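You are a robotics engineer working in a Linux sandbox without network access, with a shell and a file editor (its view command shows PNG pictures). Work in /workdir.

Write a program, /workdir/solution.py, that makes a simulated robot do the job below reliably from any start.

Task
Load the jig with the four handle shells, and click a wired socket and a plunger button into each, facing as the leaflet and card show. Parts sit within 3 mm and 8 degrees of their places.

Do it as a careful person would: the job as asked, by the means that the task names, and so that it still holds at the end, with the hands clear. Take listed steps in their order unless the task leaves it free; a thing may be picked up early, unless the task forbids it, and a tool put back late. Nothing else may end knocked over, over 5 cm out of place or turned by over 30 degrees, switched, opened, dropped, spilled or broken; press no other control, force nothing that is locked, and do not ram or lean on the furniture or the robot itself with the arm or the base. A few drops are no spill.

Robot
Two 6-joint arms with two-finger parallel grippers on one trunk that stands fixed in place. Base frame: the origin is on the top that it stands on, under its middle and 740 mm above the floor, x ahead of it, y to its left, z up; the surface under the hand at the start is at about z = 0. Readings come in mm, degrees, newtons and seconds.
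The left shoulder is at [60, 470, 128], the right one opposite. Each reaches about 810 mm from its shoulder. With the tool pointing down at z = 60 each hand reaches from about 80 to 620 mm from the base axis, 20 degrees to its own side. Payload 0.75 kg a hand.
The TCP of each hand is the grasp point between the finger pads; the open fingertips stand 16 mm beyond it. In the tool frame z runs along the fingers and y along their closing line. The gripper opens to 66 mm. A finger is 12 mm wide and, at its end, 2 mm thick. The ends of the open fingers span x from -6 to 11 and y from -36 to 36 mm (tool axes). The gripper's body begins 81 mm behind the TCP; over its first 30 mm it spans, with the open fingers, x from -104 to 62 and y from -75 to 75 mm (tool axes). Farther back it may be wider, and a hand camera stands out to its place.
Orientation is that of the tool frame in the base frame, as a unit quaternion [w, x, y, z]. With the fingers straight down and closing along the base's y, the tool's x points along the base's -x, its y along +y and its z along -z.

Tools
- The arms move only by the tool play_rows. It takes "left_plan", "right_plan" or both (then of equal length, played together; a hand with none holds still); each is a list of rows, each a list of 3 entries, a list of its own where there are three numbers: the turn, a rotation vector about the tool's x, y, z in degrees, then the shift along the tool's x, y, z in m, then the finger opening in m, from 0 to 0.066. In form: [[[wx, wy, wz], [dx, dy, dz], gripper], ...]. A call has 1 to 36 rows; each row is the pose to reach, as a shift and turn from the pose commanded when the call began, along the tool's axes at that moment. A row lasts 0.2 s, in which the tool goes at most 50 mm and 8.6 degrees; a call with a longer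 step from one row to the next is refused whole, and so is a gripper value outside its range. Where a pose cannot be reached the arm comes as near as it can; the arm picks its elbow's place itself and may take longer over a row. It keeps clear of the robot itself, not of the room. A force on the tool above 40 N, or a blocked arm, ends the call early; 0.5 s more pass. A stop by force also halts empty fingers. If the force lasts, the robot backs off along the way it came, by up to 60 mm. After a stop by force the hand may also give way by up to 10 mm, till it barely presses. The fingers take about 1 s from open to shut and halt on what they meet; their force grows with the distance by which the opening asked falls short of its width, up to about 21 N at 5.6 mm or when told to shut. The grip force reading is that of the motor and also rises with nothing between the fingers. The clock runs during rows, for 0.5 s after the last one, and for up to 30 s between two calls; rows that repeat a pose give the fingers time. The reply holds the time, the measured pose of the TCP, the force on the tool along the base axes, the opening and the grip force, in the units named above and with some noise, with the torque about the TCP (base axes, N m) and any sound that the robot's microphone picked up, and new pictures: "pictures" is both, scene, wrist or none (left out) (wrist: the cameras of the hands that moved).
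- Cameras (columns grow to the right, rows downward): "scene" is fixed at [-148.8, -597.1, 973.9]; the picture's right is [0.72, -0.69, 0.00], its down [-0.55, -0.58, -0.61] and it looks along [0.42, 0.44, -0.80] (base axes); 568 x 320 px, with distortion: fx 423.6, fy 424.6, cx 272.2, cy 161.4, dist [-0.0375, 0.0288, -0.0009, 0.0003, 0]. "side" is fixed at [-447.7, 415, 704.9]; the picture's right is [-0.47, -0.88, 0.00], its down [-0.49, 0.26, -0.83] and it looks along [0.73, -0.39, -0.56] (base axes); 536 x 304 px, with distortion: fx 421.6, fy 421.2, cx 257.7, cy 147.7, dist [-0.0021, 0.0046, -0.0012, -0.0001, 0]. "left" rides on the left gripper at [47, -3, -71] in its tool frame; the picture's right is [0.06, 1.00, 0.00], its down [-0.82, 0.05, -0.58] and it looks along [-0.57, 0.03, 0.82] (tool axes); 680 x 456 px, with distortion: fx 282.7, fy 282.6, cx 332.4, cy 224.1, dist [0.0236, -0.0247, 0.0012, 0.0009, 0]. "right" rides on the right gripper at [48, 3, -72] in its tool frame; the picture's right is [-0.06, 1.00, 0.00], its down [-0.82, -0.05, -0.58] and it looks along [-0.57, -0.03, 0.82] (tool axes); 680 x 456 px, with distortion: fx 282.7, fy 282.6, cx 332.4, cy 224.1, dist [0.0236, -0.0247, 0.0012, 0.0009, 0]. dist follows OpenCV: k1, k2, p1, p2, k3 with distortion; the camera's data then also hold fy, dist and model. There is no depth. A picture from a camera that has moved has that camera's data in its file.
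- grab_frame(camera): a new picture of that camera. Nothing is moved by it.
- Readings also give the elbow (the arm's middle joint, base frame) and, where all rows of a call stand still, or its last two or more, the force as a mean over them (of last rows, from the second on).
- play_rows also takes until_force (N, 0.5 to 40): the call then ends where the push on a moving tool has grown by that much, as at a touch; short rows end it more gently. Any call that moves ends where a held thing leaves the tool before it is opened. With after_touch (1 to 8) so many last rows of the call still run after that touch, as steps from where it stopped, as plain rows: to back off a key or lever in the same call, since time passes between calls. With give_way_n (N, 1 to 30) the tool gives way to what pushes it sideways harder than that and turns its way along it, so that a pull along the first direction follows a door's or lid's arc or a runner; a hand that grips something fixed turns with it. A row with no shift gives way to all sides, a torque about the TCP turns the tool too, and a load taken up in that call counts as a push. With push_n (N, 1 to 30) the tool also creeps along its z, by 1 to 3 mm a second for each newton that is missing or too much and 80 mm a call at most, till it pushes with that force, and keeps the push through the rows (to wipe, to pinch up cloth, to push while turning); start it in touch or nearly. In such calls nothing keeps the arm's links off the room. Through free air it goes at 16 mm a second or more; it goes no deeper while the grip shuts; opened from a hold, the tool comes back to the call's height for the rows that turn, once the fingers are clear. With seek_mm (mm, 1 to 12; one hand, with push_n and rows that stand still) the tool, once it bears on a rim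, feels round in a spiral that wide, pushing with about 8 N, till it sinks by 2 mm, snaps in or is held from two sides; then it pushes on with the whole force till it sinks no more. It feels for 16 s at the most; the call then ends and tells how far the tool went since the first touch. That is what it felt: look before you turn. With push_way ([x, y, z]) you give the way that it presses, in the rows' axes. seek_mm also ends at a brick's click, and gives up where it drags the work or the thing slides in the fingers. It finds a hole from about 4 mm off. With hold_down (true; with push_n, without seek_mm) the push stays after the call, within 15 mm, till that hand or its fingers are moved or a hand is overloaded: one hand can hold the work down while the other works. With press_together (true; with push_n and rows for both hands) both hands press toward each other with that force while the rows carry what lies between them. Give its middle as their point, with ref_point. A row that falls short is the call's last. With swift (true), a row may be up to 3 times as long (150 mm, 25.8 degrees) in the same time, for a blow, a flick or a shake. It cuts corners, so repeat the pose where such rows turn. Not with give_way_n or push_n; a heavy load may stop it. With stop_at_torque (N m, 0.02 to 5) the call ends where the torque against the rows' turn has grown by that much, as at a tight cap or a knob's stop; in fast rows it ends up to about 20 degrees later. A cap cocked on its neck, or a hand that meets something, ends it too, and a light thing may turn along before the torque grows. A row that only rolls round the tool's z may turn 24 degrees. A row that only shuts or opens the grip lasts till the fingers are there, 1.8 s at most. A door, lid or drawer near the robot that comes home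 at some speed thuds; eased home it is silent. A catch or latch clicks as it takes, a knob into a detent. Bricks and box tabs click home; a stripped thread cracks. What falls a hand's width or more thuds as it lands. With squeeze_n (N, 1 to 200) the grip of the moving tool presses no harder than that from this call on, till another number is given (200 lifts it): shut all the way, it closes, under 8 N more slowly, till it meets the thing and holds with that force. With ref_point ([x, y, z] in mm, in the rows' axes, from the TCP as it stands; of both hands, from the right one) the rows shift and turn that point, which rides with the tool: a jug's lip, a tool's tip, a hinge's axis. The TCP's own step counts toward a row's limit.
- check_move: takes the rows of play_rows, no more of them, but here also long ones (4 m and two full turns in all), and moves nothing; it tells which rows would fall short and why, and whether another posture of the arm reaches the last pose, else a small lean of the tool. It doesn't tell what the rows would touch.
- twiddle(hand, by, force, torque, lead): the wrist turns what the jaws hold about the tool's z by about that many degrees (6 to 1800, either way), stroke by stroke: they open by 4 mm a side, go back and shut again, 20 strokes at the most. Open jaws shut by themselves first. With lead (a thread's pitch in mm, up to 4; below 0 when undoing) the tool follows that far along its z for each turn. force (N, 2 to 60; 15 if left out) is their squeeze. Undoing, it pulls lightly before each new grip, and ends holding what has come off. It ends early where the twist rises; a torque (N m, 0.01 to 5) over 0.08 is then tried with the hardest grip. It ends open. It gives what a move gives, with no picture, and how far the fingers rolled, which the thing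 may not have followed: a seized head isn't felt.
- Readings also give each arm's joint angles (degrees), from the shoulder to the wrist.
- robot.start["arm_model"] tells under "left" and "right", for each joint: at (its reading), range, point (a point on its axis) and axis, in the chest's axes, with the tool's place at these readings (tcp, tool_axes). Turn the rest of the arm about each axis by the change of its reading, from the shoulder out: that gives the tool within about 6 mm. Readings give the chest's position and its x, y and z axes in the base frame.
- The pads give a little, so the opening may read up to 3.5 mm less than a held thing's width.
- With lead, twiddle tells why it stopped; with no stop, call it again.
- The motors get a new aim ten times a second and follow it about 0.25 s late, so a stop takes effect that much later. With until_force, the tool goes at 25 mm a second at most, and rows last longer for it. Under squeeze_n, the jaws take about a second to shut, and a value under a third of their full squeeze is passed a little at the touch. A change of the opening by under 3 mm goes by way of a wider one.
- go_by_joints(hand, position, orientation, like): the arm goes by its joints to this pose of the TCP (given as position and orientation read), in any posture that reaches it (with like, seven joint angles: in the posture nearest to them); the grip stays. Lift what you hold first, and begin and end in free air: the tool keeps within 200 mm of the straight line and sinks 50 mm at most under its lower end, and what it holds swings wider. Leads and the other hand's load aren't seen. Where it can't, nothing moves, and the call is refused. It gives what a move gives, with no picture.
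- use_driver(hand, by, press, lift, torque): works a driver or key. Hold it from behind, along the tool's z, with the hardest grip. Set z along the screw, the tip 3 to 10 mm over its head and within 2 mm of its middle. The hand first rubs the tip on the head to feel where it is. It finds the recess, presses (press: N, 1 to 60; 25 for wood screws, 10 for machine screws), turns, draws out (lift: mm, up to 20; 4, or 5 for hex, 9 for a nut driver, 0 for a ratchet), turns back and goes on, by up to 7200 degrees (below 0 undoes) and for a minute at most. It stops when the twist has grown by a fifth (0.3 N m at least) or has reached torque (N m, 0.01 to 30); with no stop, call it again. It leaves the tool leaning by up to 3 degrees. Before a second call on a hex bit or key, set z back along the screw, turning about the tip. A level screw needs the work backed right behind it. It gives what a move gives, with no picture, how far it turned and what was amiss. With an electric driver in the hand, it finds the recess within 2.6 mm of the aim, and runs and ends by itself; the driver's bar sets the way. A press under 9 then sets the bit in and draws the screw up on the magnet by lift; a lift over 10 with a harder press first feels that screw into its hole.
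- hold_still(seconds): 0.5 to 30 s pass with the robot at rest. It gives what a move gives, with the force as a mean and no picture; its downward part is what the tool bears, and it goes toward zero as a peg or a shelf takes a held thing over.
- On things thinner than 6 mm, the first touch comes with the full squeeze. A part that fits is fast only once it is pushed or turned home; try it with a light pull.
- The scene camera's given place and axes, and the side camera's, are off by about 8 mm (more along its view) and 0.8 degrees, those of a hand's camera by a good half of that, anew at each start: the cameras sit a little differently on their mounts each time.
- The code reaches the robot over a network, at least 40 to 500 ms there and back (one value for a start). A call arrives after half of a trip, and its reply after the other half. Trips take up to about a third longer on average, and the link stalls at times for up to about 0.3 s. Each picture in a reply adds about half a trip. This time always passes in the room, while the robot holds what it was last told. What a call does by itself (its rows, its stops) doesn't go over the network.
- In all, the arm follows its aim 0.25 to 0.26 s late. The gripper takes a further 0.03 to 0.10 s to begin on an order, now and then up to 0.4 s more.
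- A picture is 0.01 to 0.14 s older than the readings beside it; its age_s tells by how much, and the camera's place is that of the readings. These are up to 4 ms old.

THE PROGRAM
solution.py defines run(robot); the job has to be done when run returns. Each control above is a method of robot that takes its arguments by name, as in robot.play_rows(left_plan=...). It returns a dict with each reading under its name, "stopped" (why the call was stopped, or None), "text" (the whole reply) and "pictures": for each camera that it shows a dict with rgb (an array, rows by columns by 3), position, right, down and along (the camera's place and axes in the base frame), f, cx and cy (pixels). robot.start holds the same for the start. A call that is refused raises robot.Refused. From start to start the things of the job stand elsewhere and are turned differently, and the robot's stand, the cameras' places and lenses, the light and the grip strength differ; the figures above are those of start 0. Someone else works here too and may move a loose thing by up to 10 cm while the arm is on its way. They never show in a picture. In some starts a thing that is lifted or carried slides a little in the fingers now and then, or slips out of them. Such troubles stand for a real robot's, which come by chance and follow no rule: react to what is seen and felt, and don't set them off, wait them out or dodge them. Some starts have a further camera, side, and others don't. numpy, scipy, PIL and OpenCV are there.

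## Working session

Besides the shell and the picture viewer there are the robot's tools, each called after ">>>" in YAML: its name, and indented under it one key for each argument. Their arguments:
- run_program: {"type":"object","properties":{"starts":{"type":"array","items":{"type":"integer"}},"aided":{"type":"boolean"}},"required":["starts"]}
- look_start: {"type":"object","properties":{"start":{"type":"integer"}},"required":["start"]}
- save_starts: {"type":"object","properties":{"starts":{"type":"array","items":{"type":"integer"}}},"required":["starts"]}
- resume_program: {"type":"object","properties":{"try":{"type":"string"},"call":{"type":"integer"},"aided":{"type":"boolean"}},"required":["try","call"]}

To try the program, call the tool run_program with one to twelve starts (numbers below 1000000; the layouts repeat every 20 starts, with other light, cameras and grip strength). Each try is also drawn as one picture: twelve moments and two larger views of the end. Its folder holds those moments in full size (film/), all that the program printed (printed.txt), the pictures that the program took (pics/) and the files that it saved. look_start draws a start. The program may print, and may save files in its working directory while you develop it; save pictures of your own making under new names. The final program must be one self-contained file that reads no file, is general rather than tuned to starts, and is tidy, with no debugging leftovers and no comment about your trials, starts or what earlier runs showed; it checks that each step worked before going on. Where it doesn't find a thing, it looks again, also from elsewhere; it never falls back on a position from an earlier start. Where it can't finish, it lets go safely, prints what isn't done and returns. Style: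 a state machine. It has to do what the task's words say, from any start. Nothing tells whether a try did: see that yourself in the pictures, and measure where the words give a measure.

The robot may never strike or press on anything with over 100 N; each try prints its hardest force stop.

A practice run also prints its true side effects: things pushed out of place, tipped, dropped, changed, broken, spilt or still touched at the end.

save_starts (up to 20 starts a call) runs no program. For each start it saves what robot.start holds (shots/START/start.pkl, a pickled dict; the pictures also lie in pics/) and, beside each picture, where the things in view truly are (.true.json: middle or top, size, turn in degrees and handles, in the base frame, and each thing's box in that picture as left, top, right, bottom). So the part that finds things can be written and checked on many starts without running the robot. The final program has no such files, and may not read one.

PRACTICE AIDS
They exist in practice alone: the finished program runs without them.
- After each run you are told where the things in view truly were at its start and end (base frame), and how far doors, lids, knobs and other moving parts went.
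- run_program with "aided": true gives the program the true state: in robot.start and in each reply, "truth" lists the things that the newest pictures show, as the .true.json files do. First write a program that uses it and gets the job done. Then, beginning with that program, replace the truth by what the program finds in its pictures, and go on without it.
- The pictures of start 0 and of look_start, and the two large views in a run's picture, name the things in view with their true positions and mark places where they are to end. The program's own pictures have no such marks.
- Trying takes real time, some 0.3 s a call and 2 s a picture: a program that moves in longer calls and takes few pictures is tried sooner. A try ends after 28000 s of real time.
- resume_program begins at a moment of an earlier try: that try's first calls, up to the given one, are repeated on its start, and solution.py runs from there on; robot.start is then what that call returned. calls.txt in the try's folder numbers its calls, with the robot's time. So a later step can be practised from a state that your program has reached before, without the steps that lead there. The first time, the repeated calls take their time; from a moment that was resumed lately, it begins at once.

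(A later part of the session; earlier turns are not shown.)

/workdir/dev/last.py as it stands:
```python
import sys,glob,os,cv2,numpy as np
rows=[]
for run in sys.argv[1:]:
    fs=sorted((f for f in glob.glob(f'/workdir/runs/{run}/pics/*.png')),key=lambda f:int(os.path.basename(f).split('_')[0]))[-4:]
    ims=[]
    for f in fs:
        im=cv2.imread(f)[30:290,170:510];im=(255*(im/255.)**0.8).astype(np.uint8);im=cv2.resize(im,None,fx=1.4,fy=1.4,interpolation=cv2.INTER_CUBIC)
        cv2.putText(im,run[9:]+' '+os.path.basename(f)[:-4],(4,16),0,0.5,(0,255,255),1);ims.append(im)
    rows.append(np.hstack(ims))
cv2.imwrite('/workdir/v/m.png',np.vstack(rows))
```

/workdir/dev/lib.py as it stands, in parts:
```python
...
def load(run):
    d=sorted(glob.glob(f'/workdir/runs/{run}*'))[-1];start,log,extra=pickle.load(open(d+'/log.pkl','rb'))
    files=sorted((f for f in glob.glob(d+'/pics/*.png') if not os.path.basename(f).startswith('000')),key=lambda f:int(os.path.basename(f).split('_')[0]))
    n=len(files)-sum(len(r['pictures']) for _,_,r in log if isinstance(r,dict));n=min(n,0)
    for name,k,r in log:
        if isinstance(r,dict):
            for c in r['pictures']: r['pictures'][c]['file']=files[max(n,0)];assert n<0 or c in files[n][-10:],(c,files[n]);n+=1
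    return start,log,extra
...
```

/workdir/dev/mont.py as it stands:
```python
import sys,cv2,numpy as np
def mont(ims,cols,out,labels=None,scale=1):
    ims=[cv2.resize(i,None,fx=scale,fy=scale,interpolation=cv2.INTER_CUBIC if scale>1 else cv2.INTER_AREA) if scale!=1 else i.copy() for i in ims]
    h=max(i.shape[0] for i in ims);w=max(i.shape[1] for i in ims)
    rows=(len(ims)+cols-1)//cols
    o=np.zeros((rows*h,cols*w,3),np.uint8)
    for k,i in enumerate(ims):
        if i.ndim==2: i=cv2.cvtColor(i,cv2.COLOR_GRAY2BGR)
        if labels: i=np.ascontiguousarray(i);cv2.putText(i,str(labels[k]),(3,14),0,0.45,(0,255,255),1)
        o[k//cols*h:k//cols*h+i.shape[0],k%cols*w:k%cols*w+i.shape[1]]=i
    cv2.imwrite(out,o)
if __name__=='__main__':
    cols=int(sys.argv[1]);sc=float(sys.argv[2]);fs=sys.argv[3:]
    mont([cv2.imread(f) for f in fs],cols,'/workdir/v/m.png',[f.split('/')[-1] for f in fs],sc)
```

View /workdir/v/m.png

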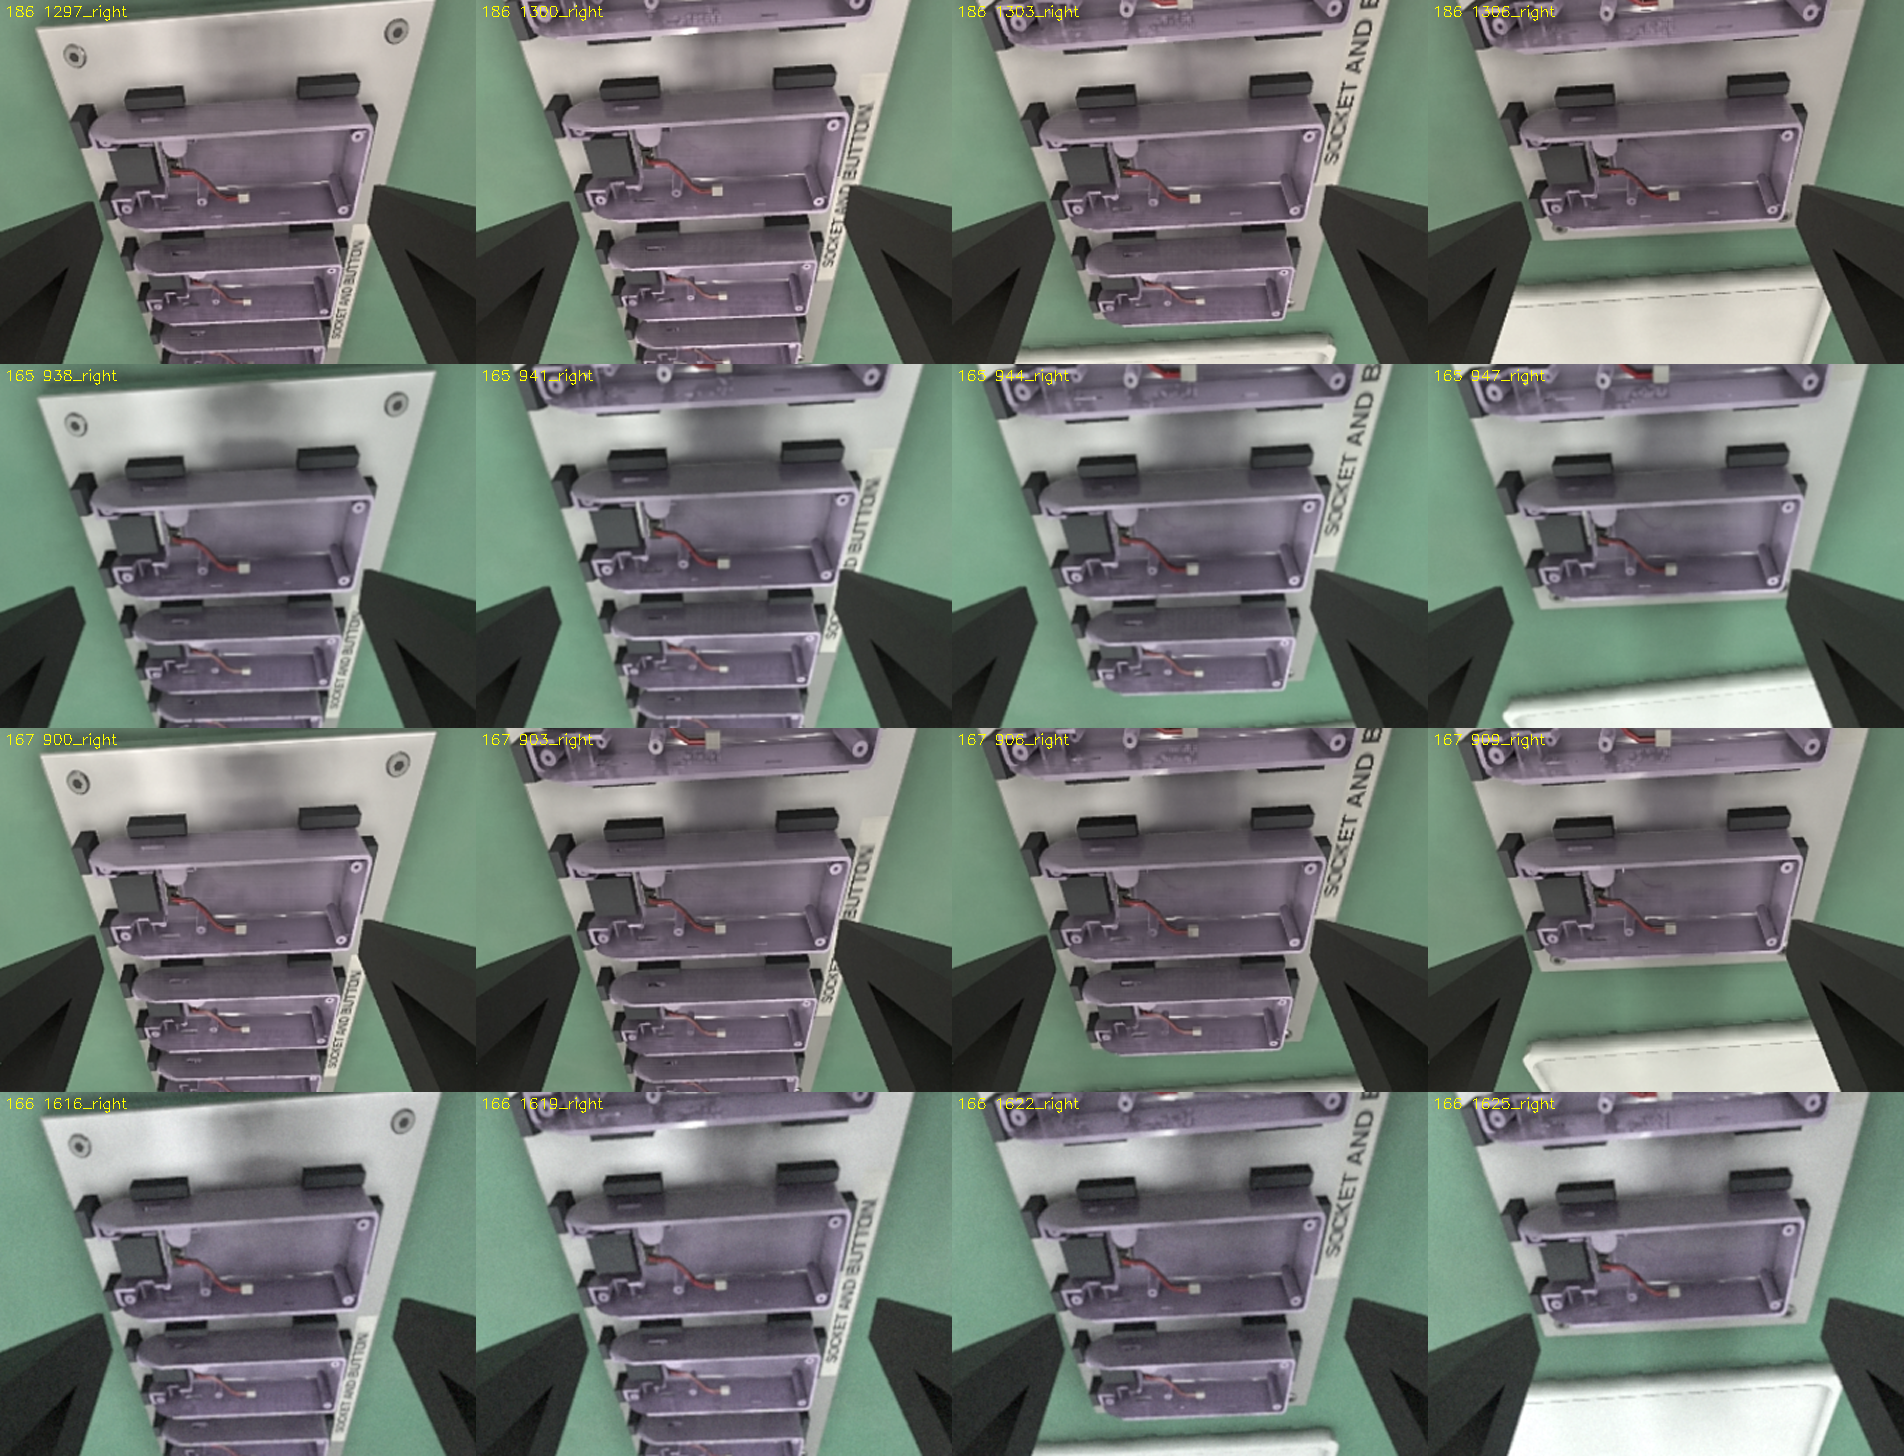

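>>> run_program:
  starts: [172,173,174,175,176]

```text
start 172: the program ran to its end; ended at 1507 s after 861 calls; force stops 0; side effects: none; picture: runs/049_start172/film.png
truly, at the start (base frame, mm): handle shell middle [197.0, 98.0, 18.0], turned -153.0 degrees; handle shell middle [553.0, 289.0, 14.0], turned -105.0 degrees; handle shell middle [431.0, -27.0, 18.0], turned -29.0 degrees; handle shell middle [382.0, 265.0, 24.0], turned -101.0 degrees; wired socket middle [198.0, -276.0, 2.0], turned 4.0 degrees; plunger button middle [468.0, -398.0, 10.0], turned 108.0 degrees; wired socket middle [172.0, -216.0, 2.0], turned -55.0 degrees; plunger button middle [201.0, -405.0, 10.0], turned 129.0 degrees; wired socket middle [427.0, -212.0, 2.0], turned -117.0 degrees; plunger button middle [256.0, -55.0, 20.0], turned -11.0 degrees; wired socket middle [429.0, -135.0, 2.0], turned 158.0 degrees; plunger button middle [324.0, -414.0, 10.0], turned -142.0 degrees; narrow foam tray middle [335.0, 274.0, 8.0], turned -85.0 degrees; long parts block middle [332.0, -304.0, 14.0], turned -93.0 degrees; leaflet middle [637.0, -26.0, 133.0], turned -83.0 degrees; detail card middle [655.0, -378.0, 133.0], turned -94.0 degrees
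truly, at the end (base frame, mm): handle shell middle [318.0, -82.0, 24.0], turned 0.0 degrees; handle shell middle [318.0, 64.0, 24.0], turned 0.0 degrees; handle shell middle [318.0, -153.0, 24.0], turned 0.0 degrees; handle shell middle [316.0, -10.0, 24.0], turned 0.0 degrees; wired socket middle [327.0, -149.0, 20.0], turned 1.0 degrees; wired socket middle [327.0, -76.0, 20.0], turned -2.0 degrees; wired socket middle [326.0, -5.0, 20.0], turned 0.0 degrees; plunger button middle [338.0, 50.0, 21.0], turned 0.0 degrees; wired socket middle [327.0, 68.0, 20.0], turned -1.0 degrees; plunger button middle [338.0, -167.0, 21.0], turned -1.0 degrees; long parts block middle [332.0, -304.0, 14.0], turned -93.0 degrees; narrow foam tray middle [335.0, 274.0, 8.0], turned -85.0 degrees; detail card middle [655.0, -378.0, 133.0], turned -94.0 degrees
All four shells are loaded and fitted.

start 173: the program ran to its end; ended at 1302 s after 854 calls; force stops 0; side effects: none; picture: runs/049_start173/film.png
truly, at the start (base frame, mm): handle shell middle [28.0, 189.0, 14.0], turned 105.0 degrees; handle shell middle [223.0, 282.0, 24.0], turned -91.0 degrees; handle shell middle [291.0, 278.0, 24.0], turned -86.0 degrees; handle shell middle [350.0, 89.0, 14.0], turned 70.0 degrees; wired socket middle [127.0, -110.0, 2.0], turned -100.0 degrees; plunger button middle [368.0, -261.0, 10.0], turned -134.0 degrees; wired socket middle [332.0, -103.0, 2.0], turned -75.0 degrees; plunger button middle [354.0, -221.0, 10.0], turned 97.0 degrees; wired socket middle [191.0, -353.0, 2.0], turned 58.0 degrees; plunger button middle [314.0, -330.0, 4.0], turned -44.0 degrees; wired socket middle [123.0, -262.0, 2.0], turned -159.0 degrees; plunger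 button middle [352.0, -38.0, 10.0], turned 121.0 degrees; leaflet middle [529.0, 31.0, 133.0], turned -85.0 degrees; long parts block middle [238.0, -243.0, 14.0], turned -101.0 degrees; detail card middle [533.0, -390.0, 133.0], turned -86.0 degrees; narrow foam tray middle [257.0, 280.0, 8.0], turned -88.0 degrees
truly, at the end (base frame, mm): handle shell middle [216.0, -31.0, 24.0], turned 0.0 degrees; handle shell middle [217.0, 113.0, 24.0], turned 0.0 degrees; handle shell middle [217.0, 41.0, 24.0], turned -1.0 degrees; handle shell middle [218.0, -103.0, 24.0], turned 0.0 degrees; wired socket middle [226.0, 45.0, 20.0], turned -1.0 degrees; plunger button middle [236.0, -44.0, 21.0], turned 1.0 degrees; wired socket middle [226.0, 118.0, 20.0], turned 0.0 degrees; plunger button middle [236.0, 27.0, 21.0], turned 0.0 degrees; wired socket middle [227.0, -98.0, 20.0], turned 0.0 degrees; plunger button middle [238.0, -116.0, 21.0], turned -1.0 degrees; wired socket middle [226.0, -26.0, 20.0], turned 0.0 degrees; plunger button middle [237.0, 100.0, 21.0], turned 1.0 degrees; detail card middle [533.0, -390.0, 133.0], turned -86.0 degrees; narrow foam tray middle [257.0, 280.0, 8.0], turned -88.0 degrees; long parts block middle [238.0, -243.0, 14.0], turned -101.0 degrees
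All four shells are loaded and fitted.

start 174: the program ran to its end; ended at 1192 s after 843 calls; force stops 0; side effects: none; picture: runs/049_start174/film.png
truly, at the start (base frame, mm): handle shell middle [154.0, 99.0, 19.0], turned -147.0 degrees; handle shell middle [309.0, 253.0, 24.0], turned -140.0 degrees; handle shell middle [398.0, 129.0, 14.0], turned 46.0 degrees; handle shell middle [404.0, 262.0, 24.0], turned -87.0 degrees; wired socket middle [115.0, -148.0, 2.0], turned 16.0 degrees; plunger button middle [288.0, -290.0, 10.0], turned 111.0 degrees; wired socket middle [273.0, -165.0, 12.0], turned 41.0 degrees; plunger button middle [403.0, -135.0, 10.0], turned 35.0 degrees; wired socket middle [421.0, -243.0, 2.0], turned 116.0 degrees; plunger button middle [415.0, -195.0, 10.0], turned -100.0 degrees; wired socket middle [245.0, -396.0, 2.0], turned 100.0 degrees; plunger button middle [173.0, -371.0, 10.0], turned -58.0 degrees; narrow foam tray middle [303.0, 250.0, 8.0], turned -83.0 degrees; detail card middle [452.0, -433.0, 133.0], turned -120.0 degrees; long parts block middle [194.0, -268.0, 14.0], turned -87.0 degrees; leaflet middle [592.0, 30.0, 133.0], turned -85.0 degrees
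truly, at the end (base frame, mm): handle shell middle [266.0, -153.0, 24.0], turned 0.0 degrees; handle shell middle [266.0, -9.0, 24.0], turned 0.0 degrees; handle shell middle [268.0, -81.0, 24.0], turned 0.0 degrees; handle shell middle [266.0, 64.0, 24.0], turned 0.0 degrees; wired socket middle [276.0, 68.0, 20.0], turned -1.0 degrees; plunger button middle [287.0, -95.0, 21.0], turned 0.0 degrees; wired socket middle [277.0, -76.0, 20.0], turned -1.0 degrees; plunger button middle [286.0, 50.0, 21.0], turned 1.0 degrees; wired socket middle [276.0, -4.0, 20.0], turned -3.0 degrees; plunger button middle [286.0, -23.0, 21.0], turned 0.0 degrees; wired socket middle [276.0, -148.0, 20.0], turned -2.0 degrees; plunger button middle [286.0, -167.0, 21.0], turned 1.0 degrees; detail card middle [452.0, -433.0, 133.0], turned -120.0 degrees; narrow foam tray middle [303.0, 250.0, 8.0], turned -83.0 degrees; long parts block middle [194.0, -268.0, 14.0], turned -88.0 degrees
All four shells are loaded and fitted.

start 175: the program ran to its end; ended at 1323 s after 924 calls; force stops 0; side effects: none; picture: runs/049_start175/film.png
truly, at the start (base frame, mm): handle shell middle [136.0, 298.0, 24.0], turned -81.0 degrees; handle shell middle [418.0, 167.0, 19.0], turned -178.0 degrees; handle shell middle [271.0, 309.0, 24.0], turned -83.0 degrees; handle shell middle [339.0, 319.0, 24.0], turned -89.0 degrees; wired socket middle [346.0, 61.0, 15.0], turned 13.0 degrees; plunger button middle [239.0, -322.0, 10.0], turned 91.0 degrees; wired socket middle [197.0, 24.0, 2.0], turned 172.0 degrees; plunger button middle [404.0, 8.0, 10.0], turned -75.0 degrees; wired socket middle [286.0, 60.0, 12.0], turned 70.0 degrees; plunger button middle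 [341.0, -375.0, 10.0], turned 45.0 degrees; wired socket middle [347.0, -328.0, 2.0], turned -100.0 degrees; plunger button middle [223.0, -45.0, 10.0], turned -161.0 degrees; narrow foam tray middle [237.0, 309.0, 8.0], turned -85.0 degrees; long parts block middle [332.0, -254.0, 14.0], turned -93.0 degrees; leaflet middle [646.0, 77.0, 133.0], turned -84.0 degrees
truly, at the end (base frame, mm): handle shell middle [318.0, -32.0, 24.0], turned 0.0 degrees; handle shell middle [318.0, -103.0, 24.0], turned 0.0 degrees; handle shell middle [316.0, 41.0, 24.0], turned 0.0 degrees; handle shell middle [317.0, 113.0, 24.0], turned 0.0 degrees; wired socket middle [327.0, -28.0, 20.0], turned 2.0 degrees; plunger button middle [337.0, -45.0, 21.0], turned 0.0 degrees; wired socket middle [326.0, 46.0, 20.0], turned -1.0 degrees; plunger button middle [337.0, 99.0, 21.0], turned 0.0 degrees; wired socket middle [327.0, 117.0, 20.0], turned 1.0 degrees; plunger button middle [338.0, -117.0, 21.0], turned 0.0 degrees; wired socket middle [327.0, -98.0, 20.0], turned -1.0 degrees; plunger button middle [336.0, 27.0, 21.0], turned 0.0 degrees; narrow foam tray middle [237.0, 309.0, 8.0], turned -85.0 degrees; long parts block middle [332.0, -254.0, 14.0], turned -93.0 degrees; detail card middle [617.0, -382.0, 133.0], turned -79.0 degrees
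All four shells are loaded and fitted.

start 176: the program ran to its end; ended at 1368 s after 876 calls; force stops 0; side effects: none; picture: runs/049_start176/film.png
truly, at the start (base frame, mm): handle shell middle [175.0, 5.0, 14.0], turned 98.0 degrees; handle shell middle [200.0, 161.0, 18.0], turned -46.0 degrees; handle shell middle [345.0, 307.0, 24.0], turned -101.0 degrees; handle shell middle [447.0, 133.0, 14.0], turned -58.0 degrees; wired socket middle [460.0, -60.0, 2.0], turned -177.0 degrees; plunger button middle [407.0, -5.0, 10.0], turned -23.0 degrees; wired socket middle [211.0, -104.0, 2.0], turned -36.0 degrees; plunger button middle [203.0, -252.0, 10.0], turned 27.0 degrees; wired socket middle [311.0, -32.0, 12.0], turned 16.0 degrees; plunger button middle [490.0, -254.0, 10.0], turned -167.0 degrees; wired socket middle [362.0, -191.0, 8.0], turned 106.0 degrees; plunger button middle [341.0, -342.0, 10.0], turned 32.0 degrees; long parts block middle [384.0, -226.0, 14.0], turned -79.0 degrees; leaflet middle [618.0, 74.0, 133.0], turned -91.0 degrees; detail card middle [509.0, -455.0, 133.0], turned -98.0 degrees; narrow foam tray middle [312.0, 318.0, 8.0], turned -103.0 degrees
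truly, at the end (base frame, mm): handle shell middle [318.0, -103.0, 24.0], turned 0.0 degrees; handle shell middle [318.0, 41.0, 24.0], turned 0.0 degrees; handle shell middle [316.0, 114.0, 24.0], turned 0.0 degrees; handle shell middle [316.0, -32.0, 24.0], turned 0.0 degrees; wired socket middle [326.0, 118.0, 20.0], turned -1.0 degrees; plunger button middle [336.0, 100.0, 21.0], turned 0.0 degrees; wired socket middle [326.0, -27.0, 20.0], turned -1.0 degrees; plunger button middle [336.0, -45.0, 21.0], turned 0.0 degrees; wired socket middle [327.0, 46.0, 20.0], turned -1.0 degrees; plunger button middle [337.0, 28.0, 21.0], turned 0.0 degrees; wired socket middle [327.0, -98.0, 20.0], turned -2.0 degrees; plunger button middle [337.0, -117.0, 21.0], turned 0.0 degrees; detail card middle [509.0, -455.0, 133.0], turned -98.0 degrees; narrow foam tray middle [312.0, 318.0, 8.0], turned -103.0 degrees; long parts block middle [384.0, -226.0, 14.0], turned -79.0 degrees
All four shells are loaded and fitted.
```

```bash
cd /workdir && cmp solution.py dev/final_v3.py && cmp solution.py runs/049_start176/solution.py && python dev/last.py 049_start172 && cp v/m.png v/a.png && python - <<'E'
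import glob,os,json
n=lambda f:int(os.path.basename(f).split('_')[0])
for f in sorted(glob.glob('runs/048_start186/pics/*.json'),key=n):
    if 300<n(f)<1150:
        j=json.load(open(f));print(os.path.basename(f)[:-5].replace('_right','r').replace('_left','l'),*[round(v) for v in j['position']],end=' | ')
E
echo; grep -nE 'open\(|pickle|truth|aided|[Tt]rial|start [0-9]|runs?/|DEV|say\(' solution.py; sed -n 1,22p solution.py
```

```text
315l 171 -12 114 | 322l 128 16 171 | 325l 409 181 193 | 330l 431 353 190 | 336l 518 221 135 | 346l 519 221 160 | 350l 168 60 149 | 353l 170 60 137 | 362l 172 58 116 | 370l 129 89 175 | 373l 52 -45 124 | 376l 185 -64 108 | 387r 152 -54 64 | 397r 142 -62 114 | 400r 82 -159 130 | 413r 101 -221 144 | 417r 127 -102 141 | 424r 88 -128 153 | 434r 78 -131 177 | 438r 105 107 79 | 453l 131 244 131 | 457l -12 224 130 | 464l 67 200 126 | 472l 62 208 170 | 476l 285 71 130 | 479l 284 70 114 | 493l 283 70 106 | 502l 200 62 126 | 512r 291 -213 130 | 517r 374 -121 129 | 523r 300 -162 85 | 531r 307 -167 128 | 534r 200 -12 134 | 537r 201 -12 119 | 550r 203 -12 111 | 567r 278 -176 128 | 572r 287 -296 128 | 578r 390 -266 93 | 589r 381 -264 139 | 593r 213 -85 141 | 596r 212 -84 125 | 610r 213 -83 115 | 618r 203 -84 125 | 633r 202 -84 127 | 651r 174 -102 140 | 658l 278 -13 144 | 665r 279 -156 146 | 668r 265 -153 140 | 672r 155 -97 149 | 679r 217 -105 137 | 690r 232 -106 171 | 693r 287 -91 134 | 698r 340 -177 132 | 711r 239 -178 173 | 718l 266 2 173 | 724r 134 -80 169 | 727r 118 -80 194 | 731r 241 -192 197 | 735r 317 -39 198 | 739r 351 -57 240 | 746l 148 38 239 | 751r 214 -222 237 | 754r 302 -234 187 | 758r 462 -178 184 | 765r 375 -97 138 | 777r 375 -98 156 | 781r 175 -84 154 | 784r 175 -83 138 | 795r 176 -81 117 | 802r 134 -106 171 | 805r 94 -321 150 | 809r -14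 -262 107 | 818r 139 -282 80 | 828r 132 -286 129 | 831r 142 -252 108 | 843r 139 -228 128 | 846r 30 -260 145 | 855r -11 -238 82 | 864r -1 -238 127 | 867r 202 -82 137 | 870r 203 -81 120 | 883r 204 -81 111 | 927r 274 -139 127 | 931r 377 -72 127 | 936r 366 -221 130 | 939r 344 -277 215 | 943r 227 -102 219 | 950l 395 40 185 | 957r 207 -138 152 | 961r 260 -23 153 | 966r 114 -54 151 | 972r 244 -93 125 | 983r 247 -92 158 | 987r 103 -118 114 | 999r 140 -124 128 | 1003r 60 -218 130 | 1009r -2 -170 82 | 1018r 5 -168 126 | 1021r 201 -154 136 | 1024r 199 -154 117 | 1037r 200 -154 109 | 1040r 200 -155 108 | 1047r 202 -155 127 | 1063r 274 -100 132 | 1067r 357 -4 134 | 1075r 395 -89 121 | 1086r 396 -91 157 | 1091r 316 -20 130 | 1104l 302 26 136 | 1107l 242 -74 118 | 1115l 351 -54 134 | 1124l 360 -55 148 | 1130l 245 34 151 | 1133l 245 34 132 | 1146r 228 -305 137 | 
1201:        trials = poses[:, None] @ nudge(steps)
1202:        scores = rate(trials)
1203:        poses, scores = trials[np.arange(keep), scores.argmax(1)], scores.max(1)
"""Load the jig with four handle shells and click a socket and a button into each.

Lengths are in mm, angles in degrees, and poses are 4x4 matrices. The hand cameras are
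calibrated on the jig and on the fingers, things are located by fitting the edges of their
models, and a state machine takes each part from where it lies to its place.
"""
import collections
import contextlib
import copy
import functools
import itertools
import re

import cv2
import numpy as np
from scipy import ndimage
from scipy.spatial import ConvexHull
from scipy.spatial.transform import Rotation

# --------------------------------------------------------------------------- geometry

X, Y, Z = np.eye(3)
```

View /workdir/v/a.png

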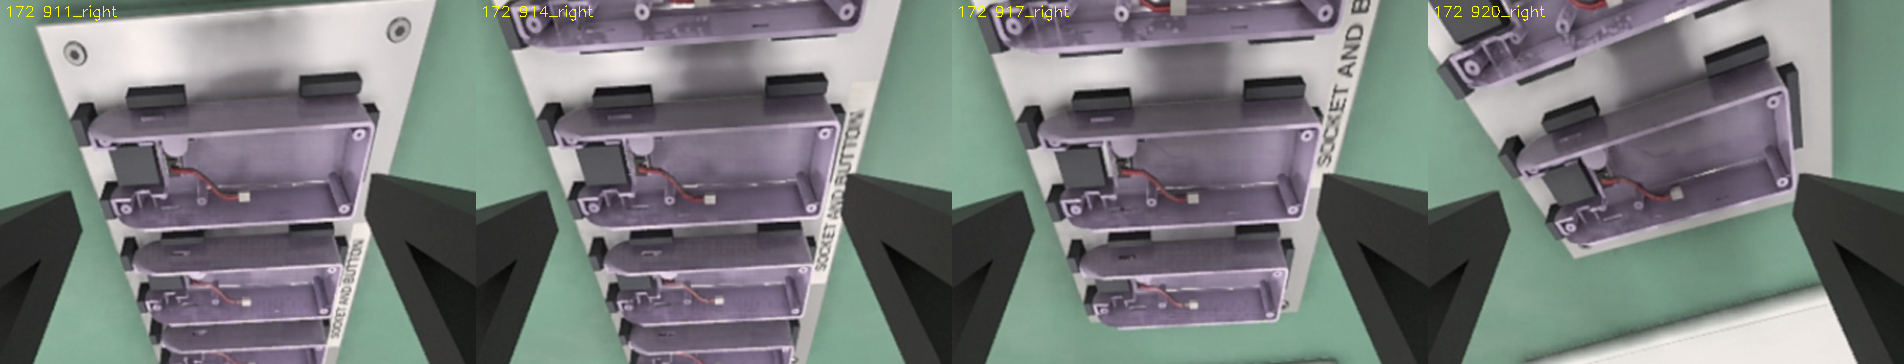

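```bash
cd /workdir/dev && python - <<'E'
import glob,cv2,numpy as np
from mont import mont
ns=[596,610,618,633,651,668,679,690,693,698,711,724,765,795,802,883]
fs=[glob.glob(f'/workdir/runs/048_start186/pics/{n}_*.png')[0] for n in ns]
mont([(255*(cv2.imread(f)[20:340,130:550]/255.)**0.8).astype(np.uint8) for f in fs],4,'/workdir/v/m.png',[f.split('/')[-1][:-4] for f in fs],1.1)
E
```

```text
(no output)
```

View /workdir/v/m.png

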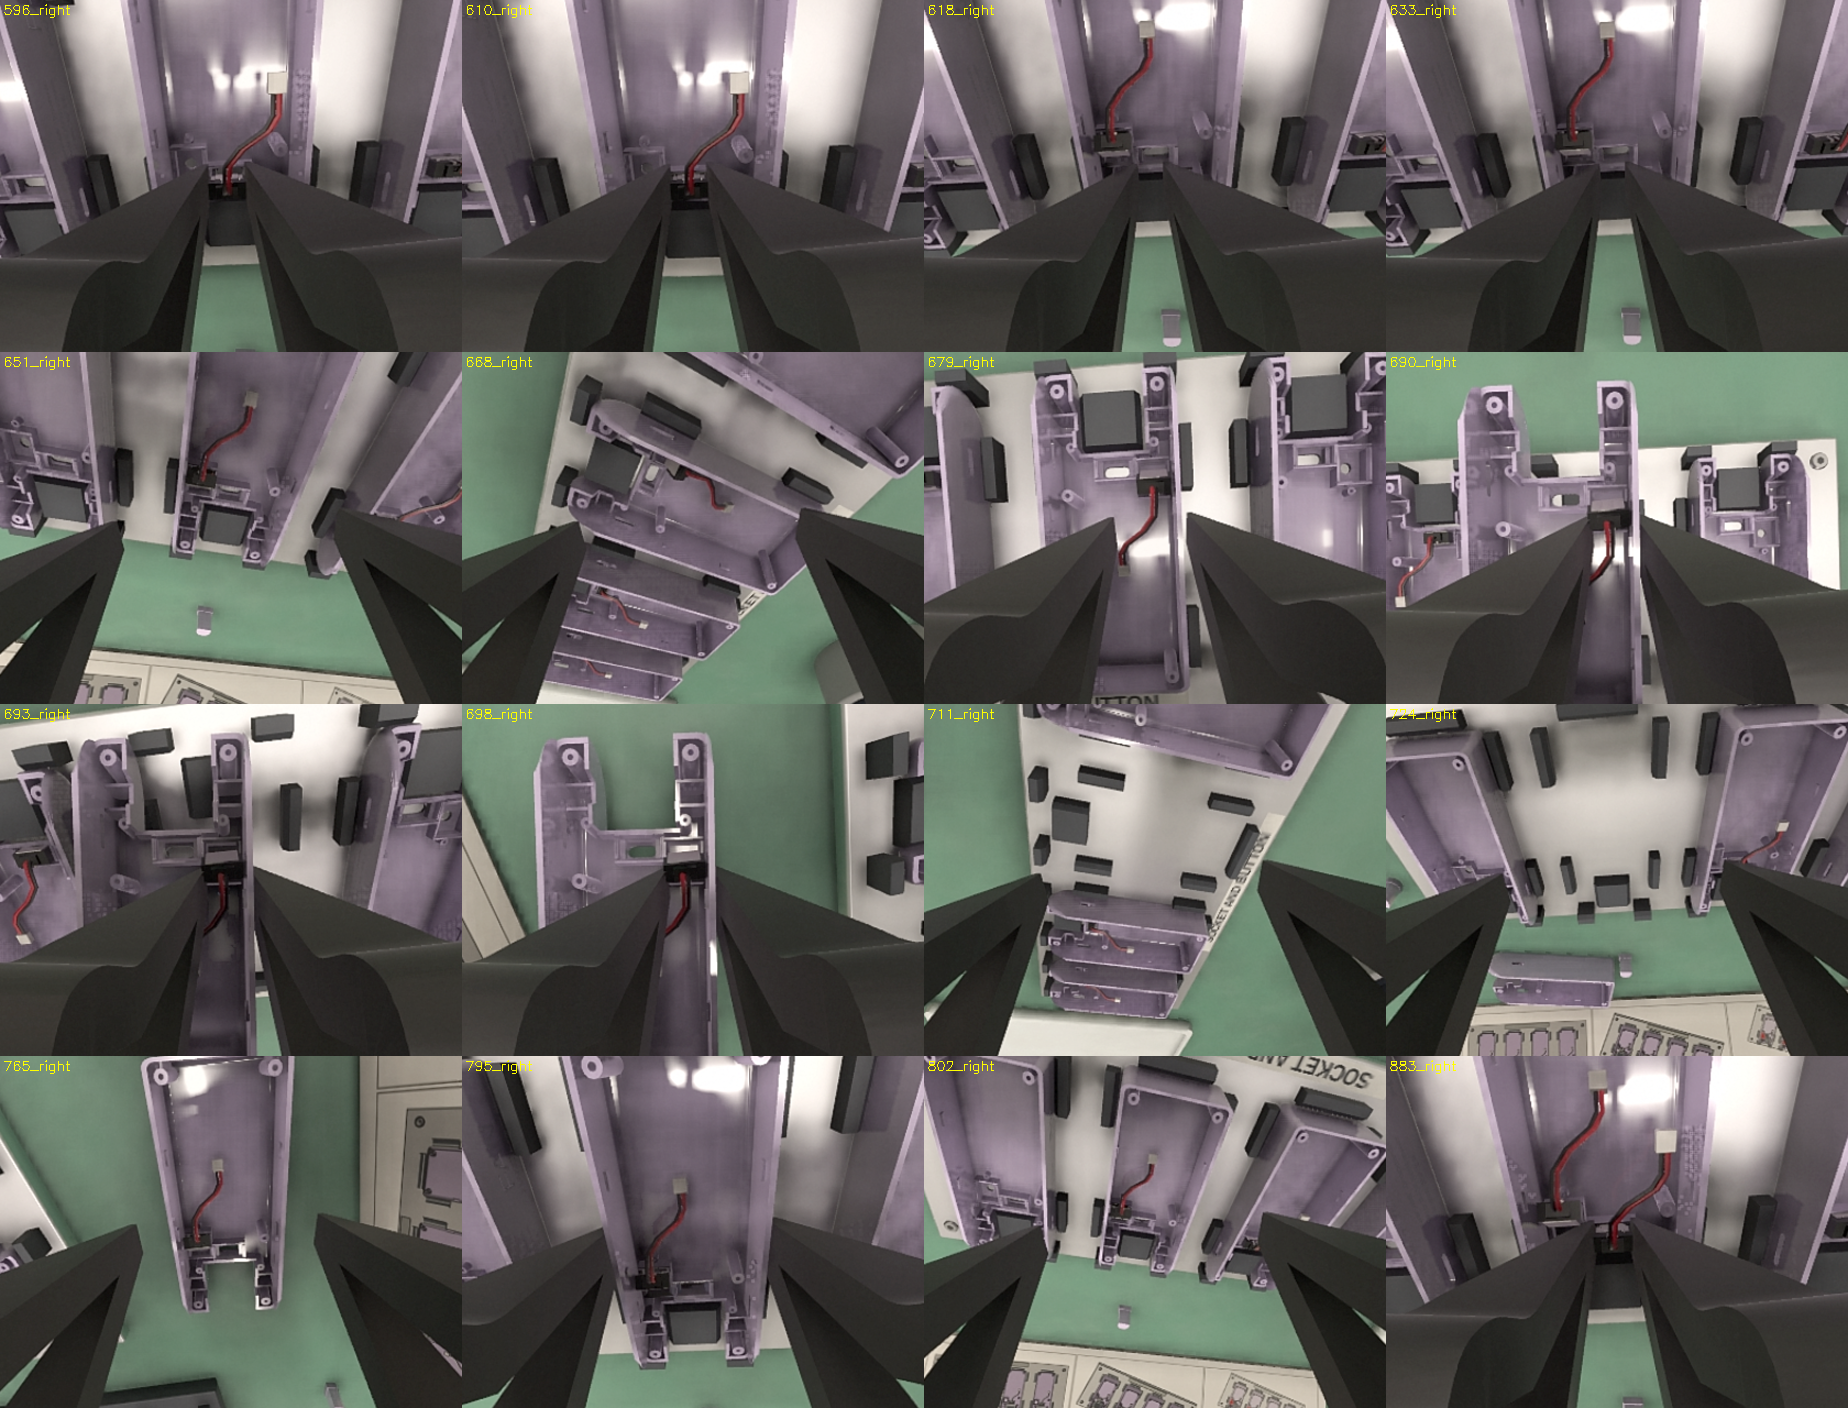

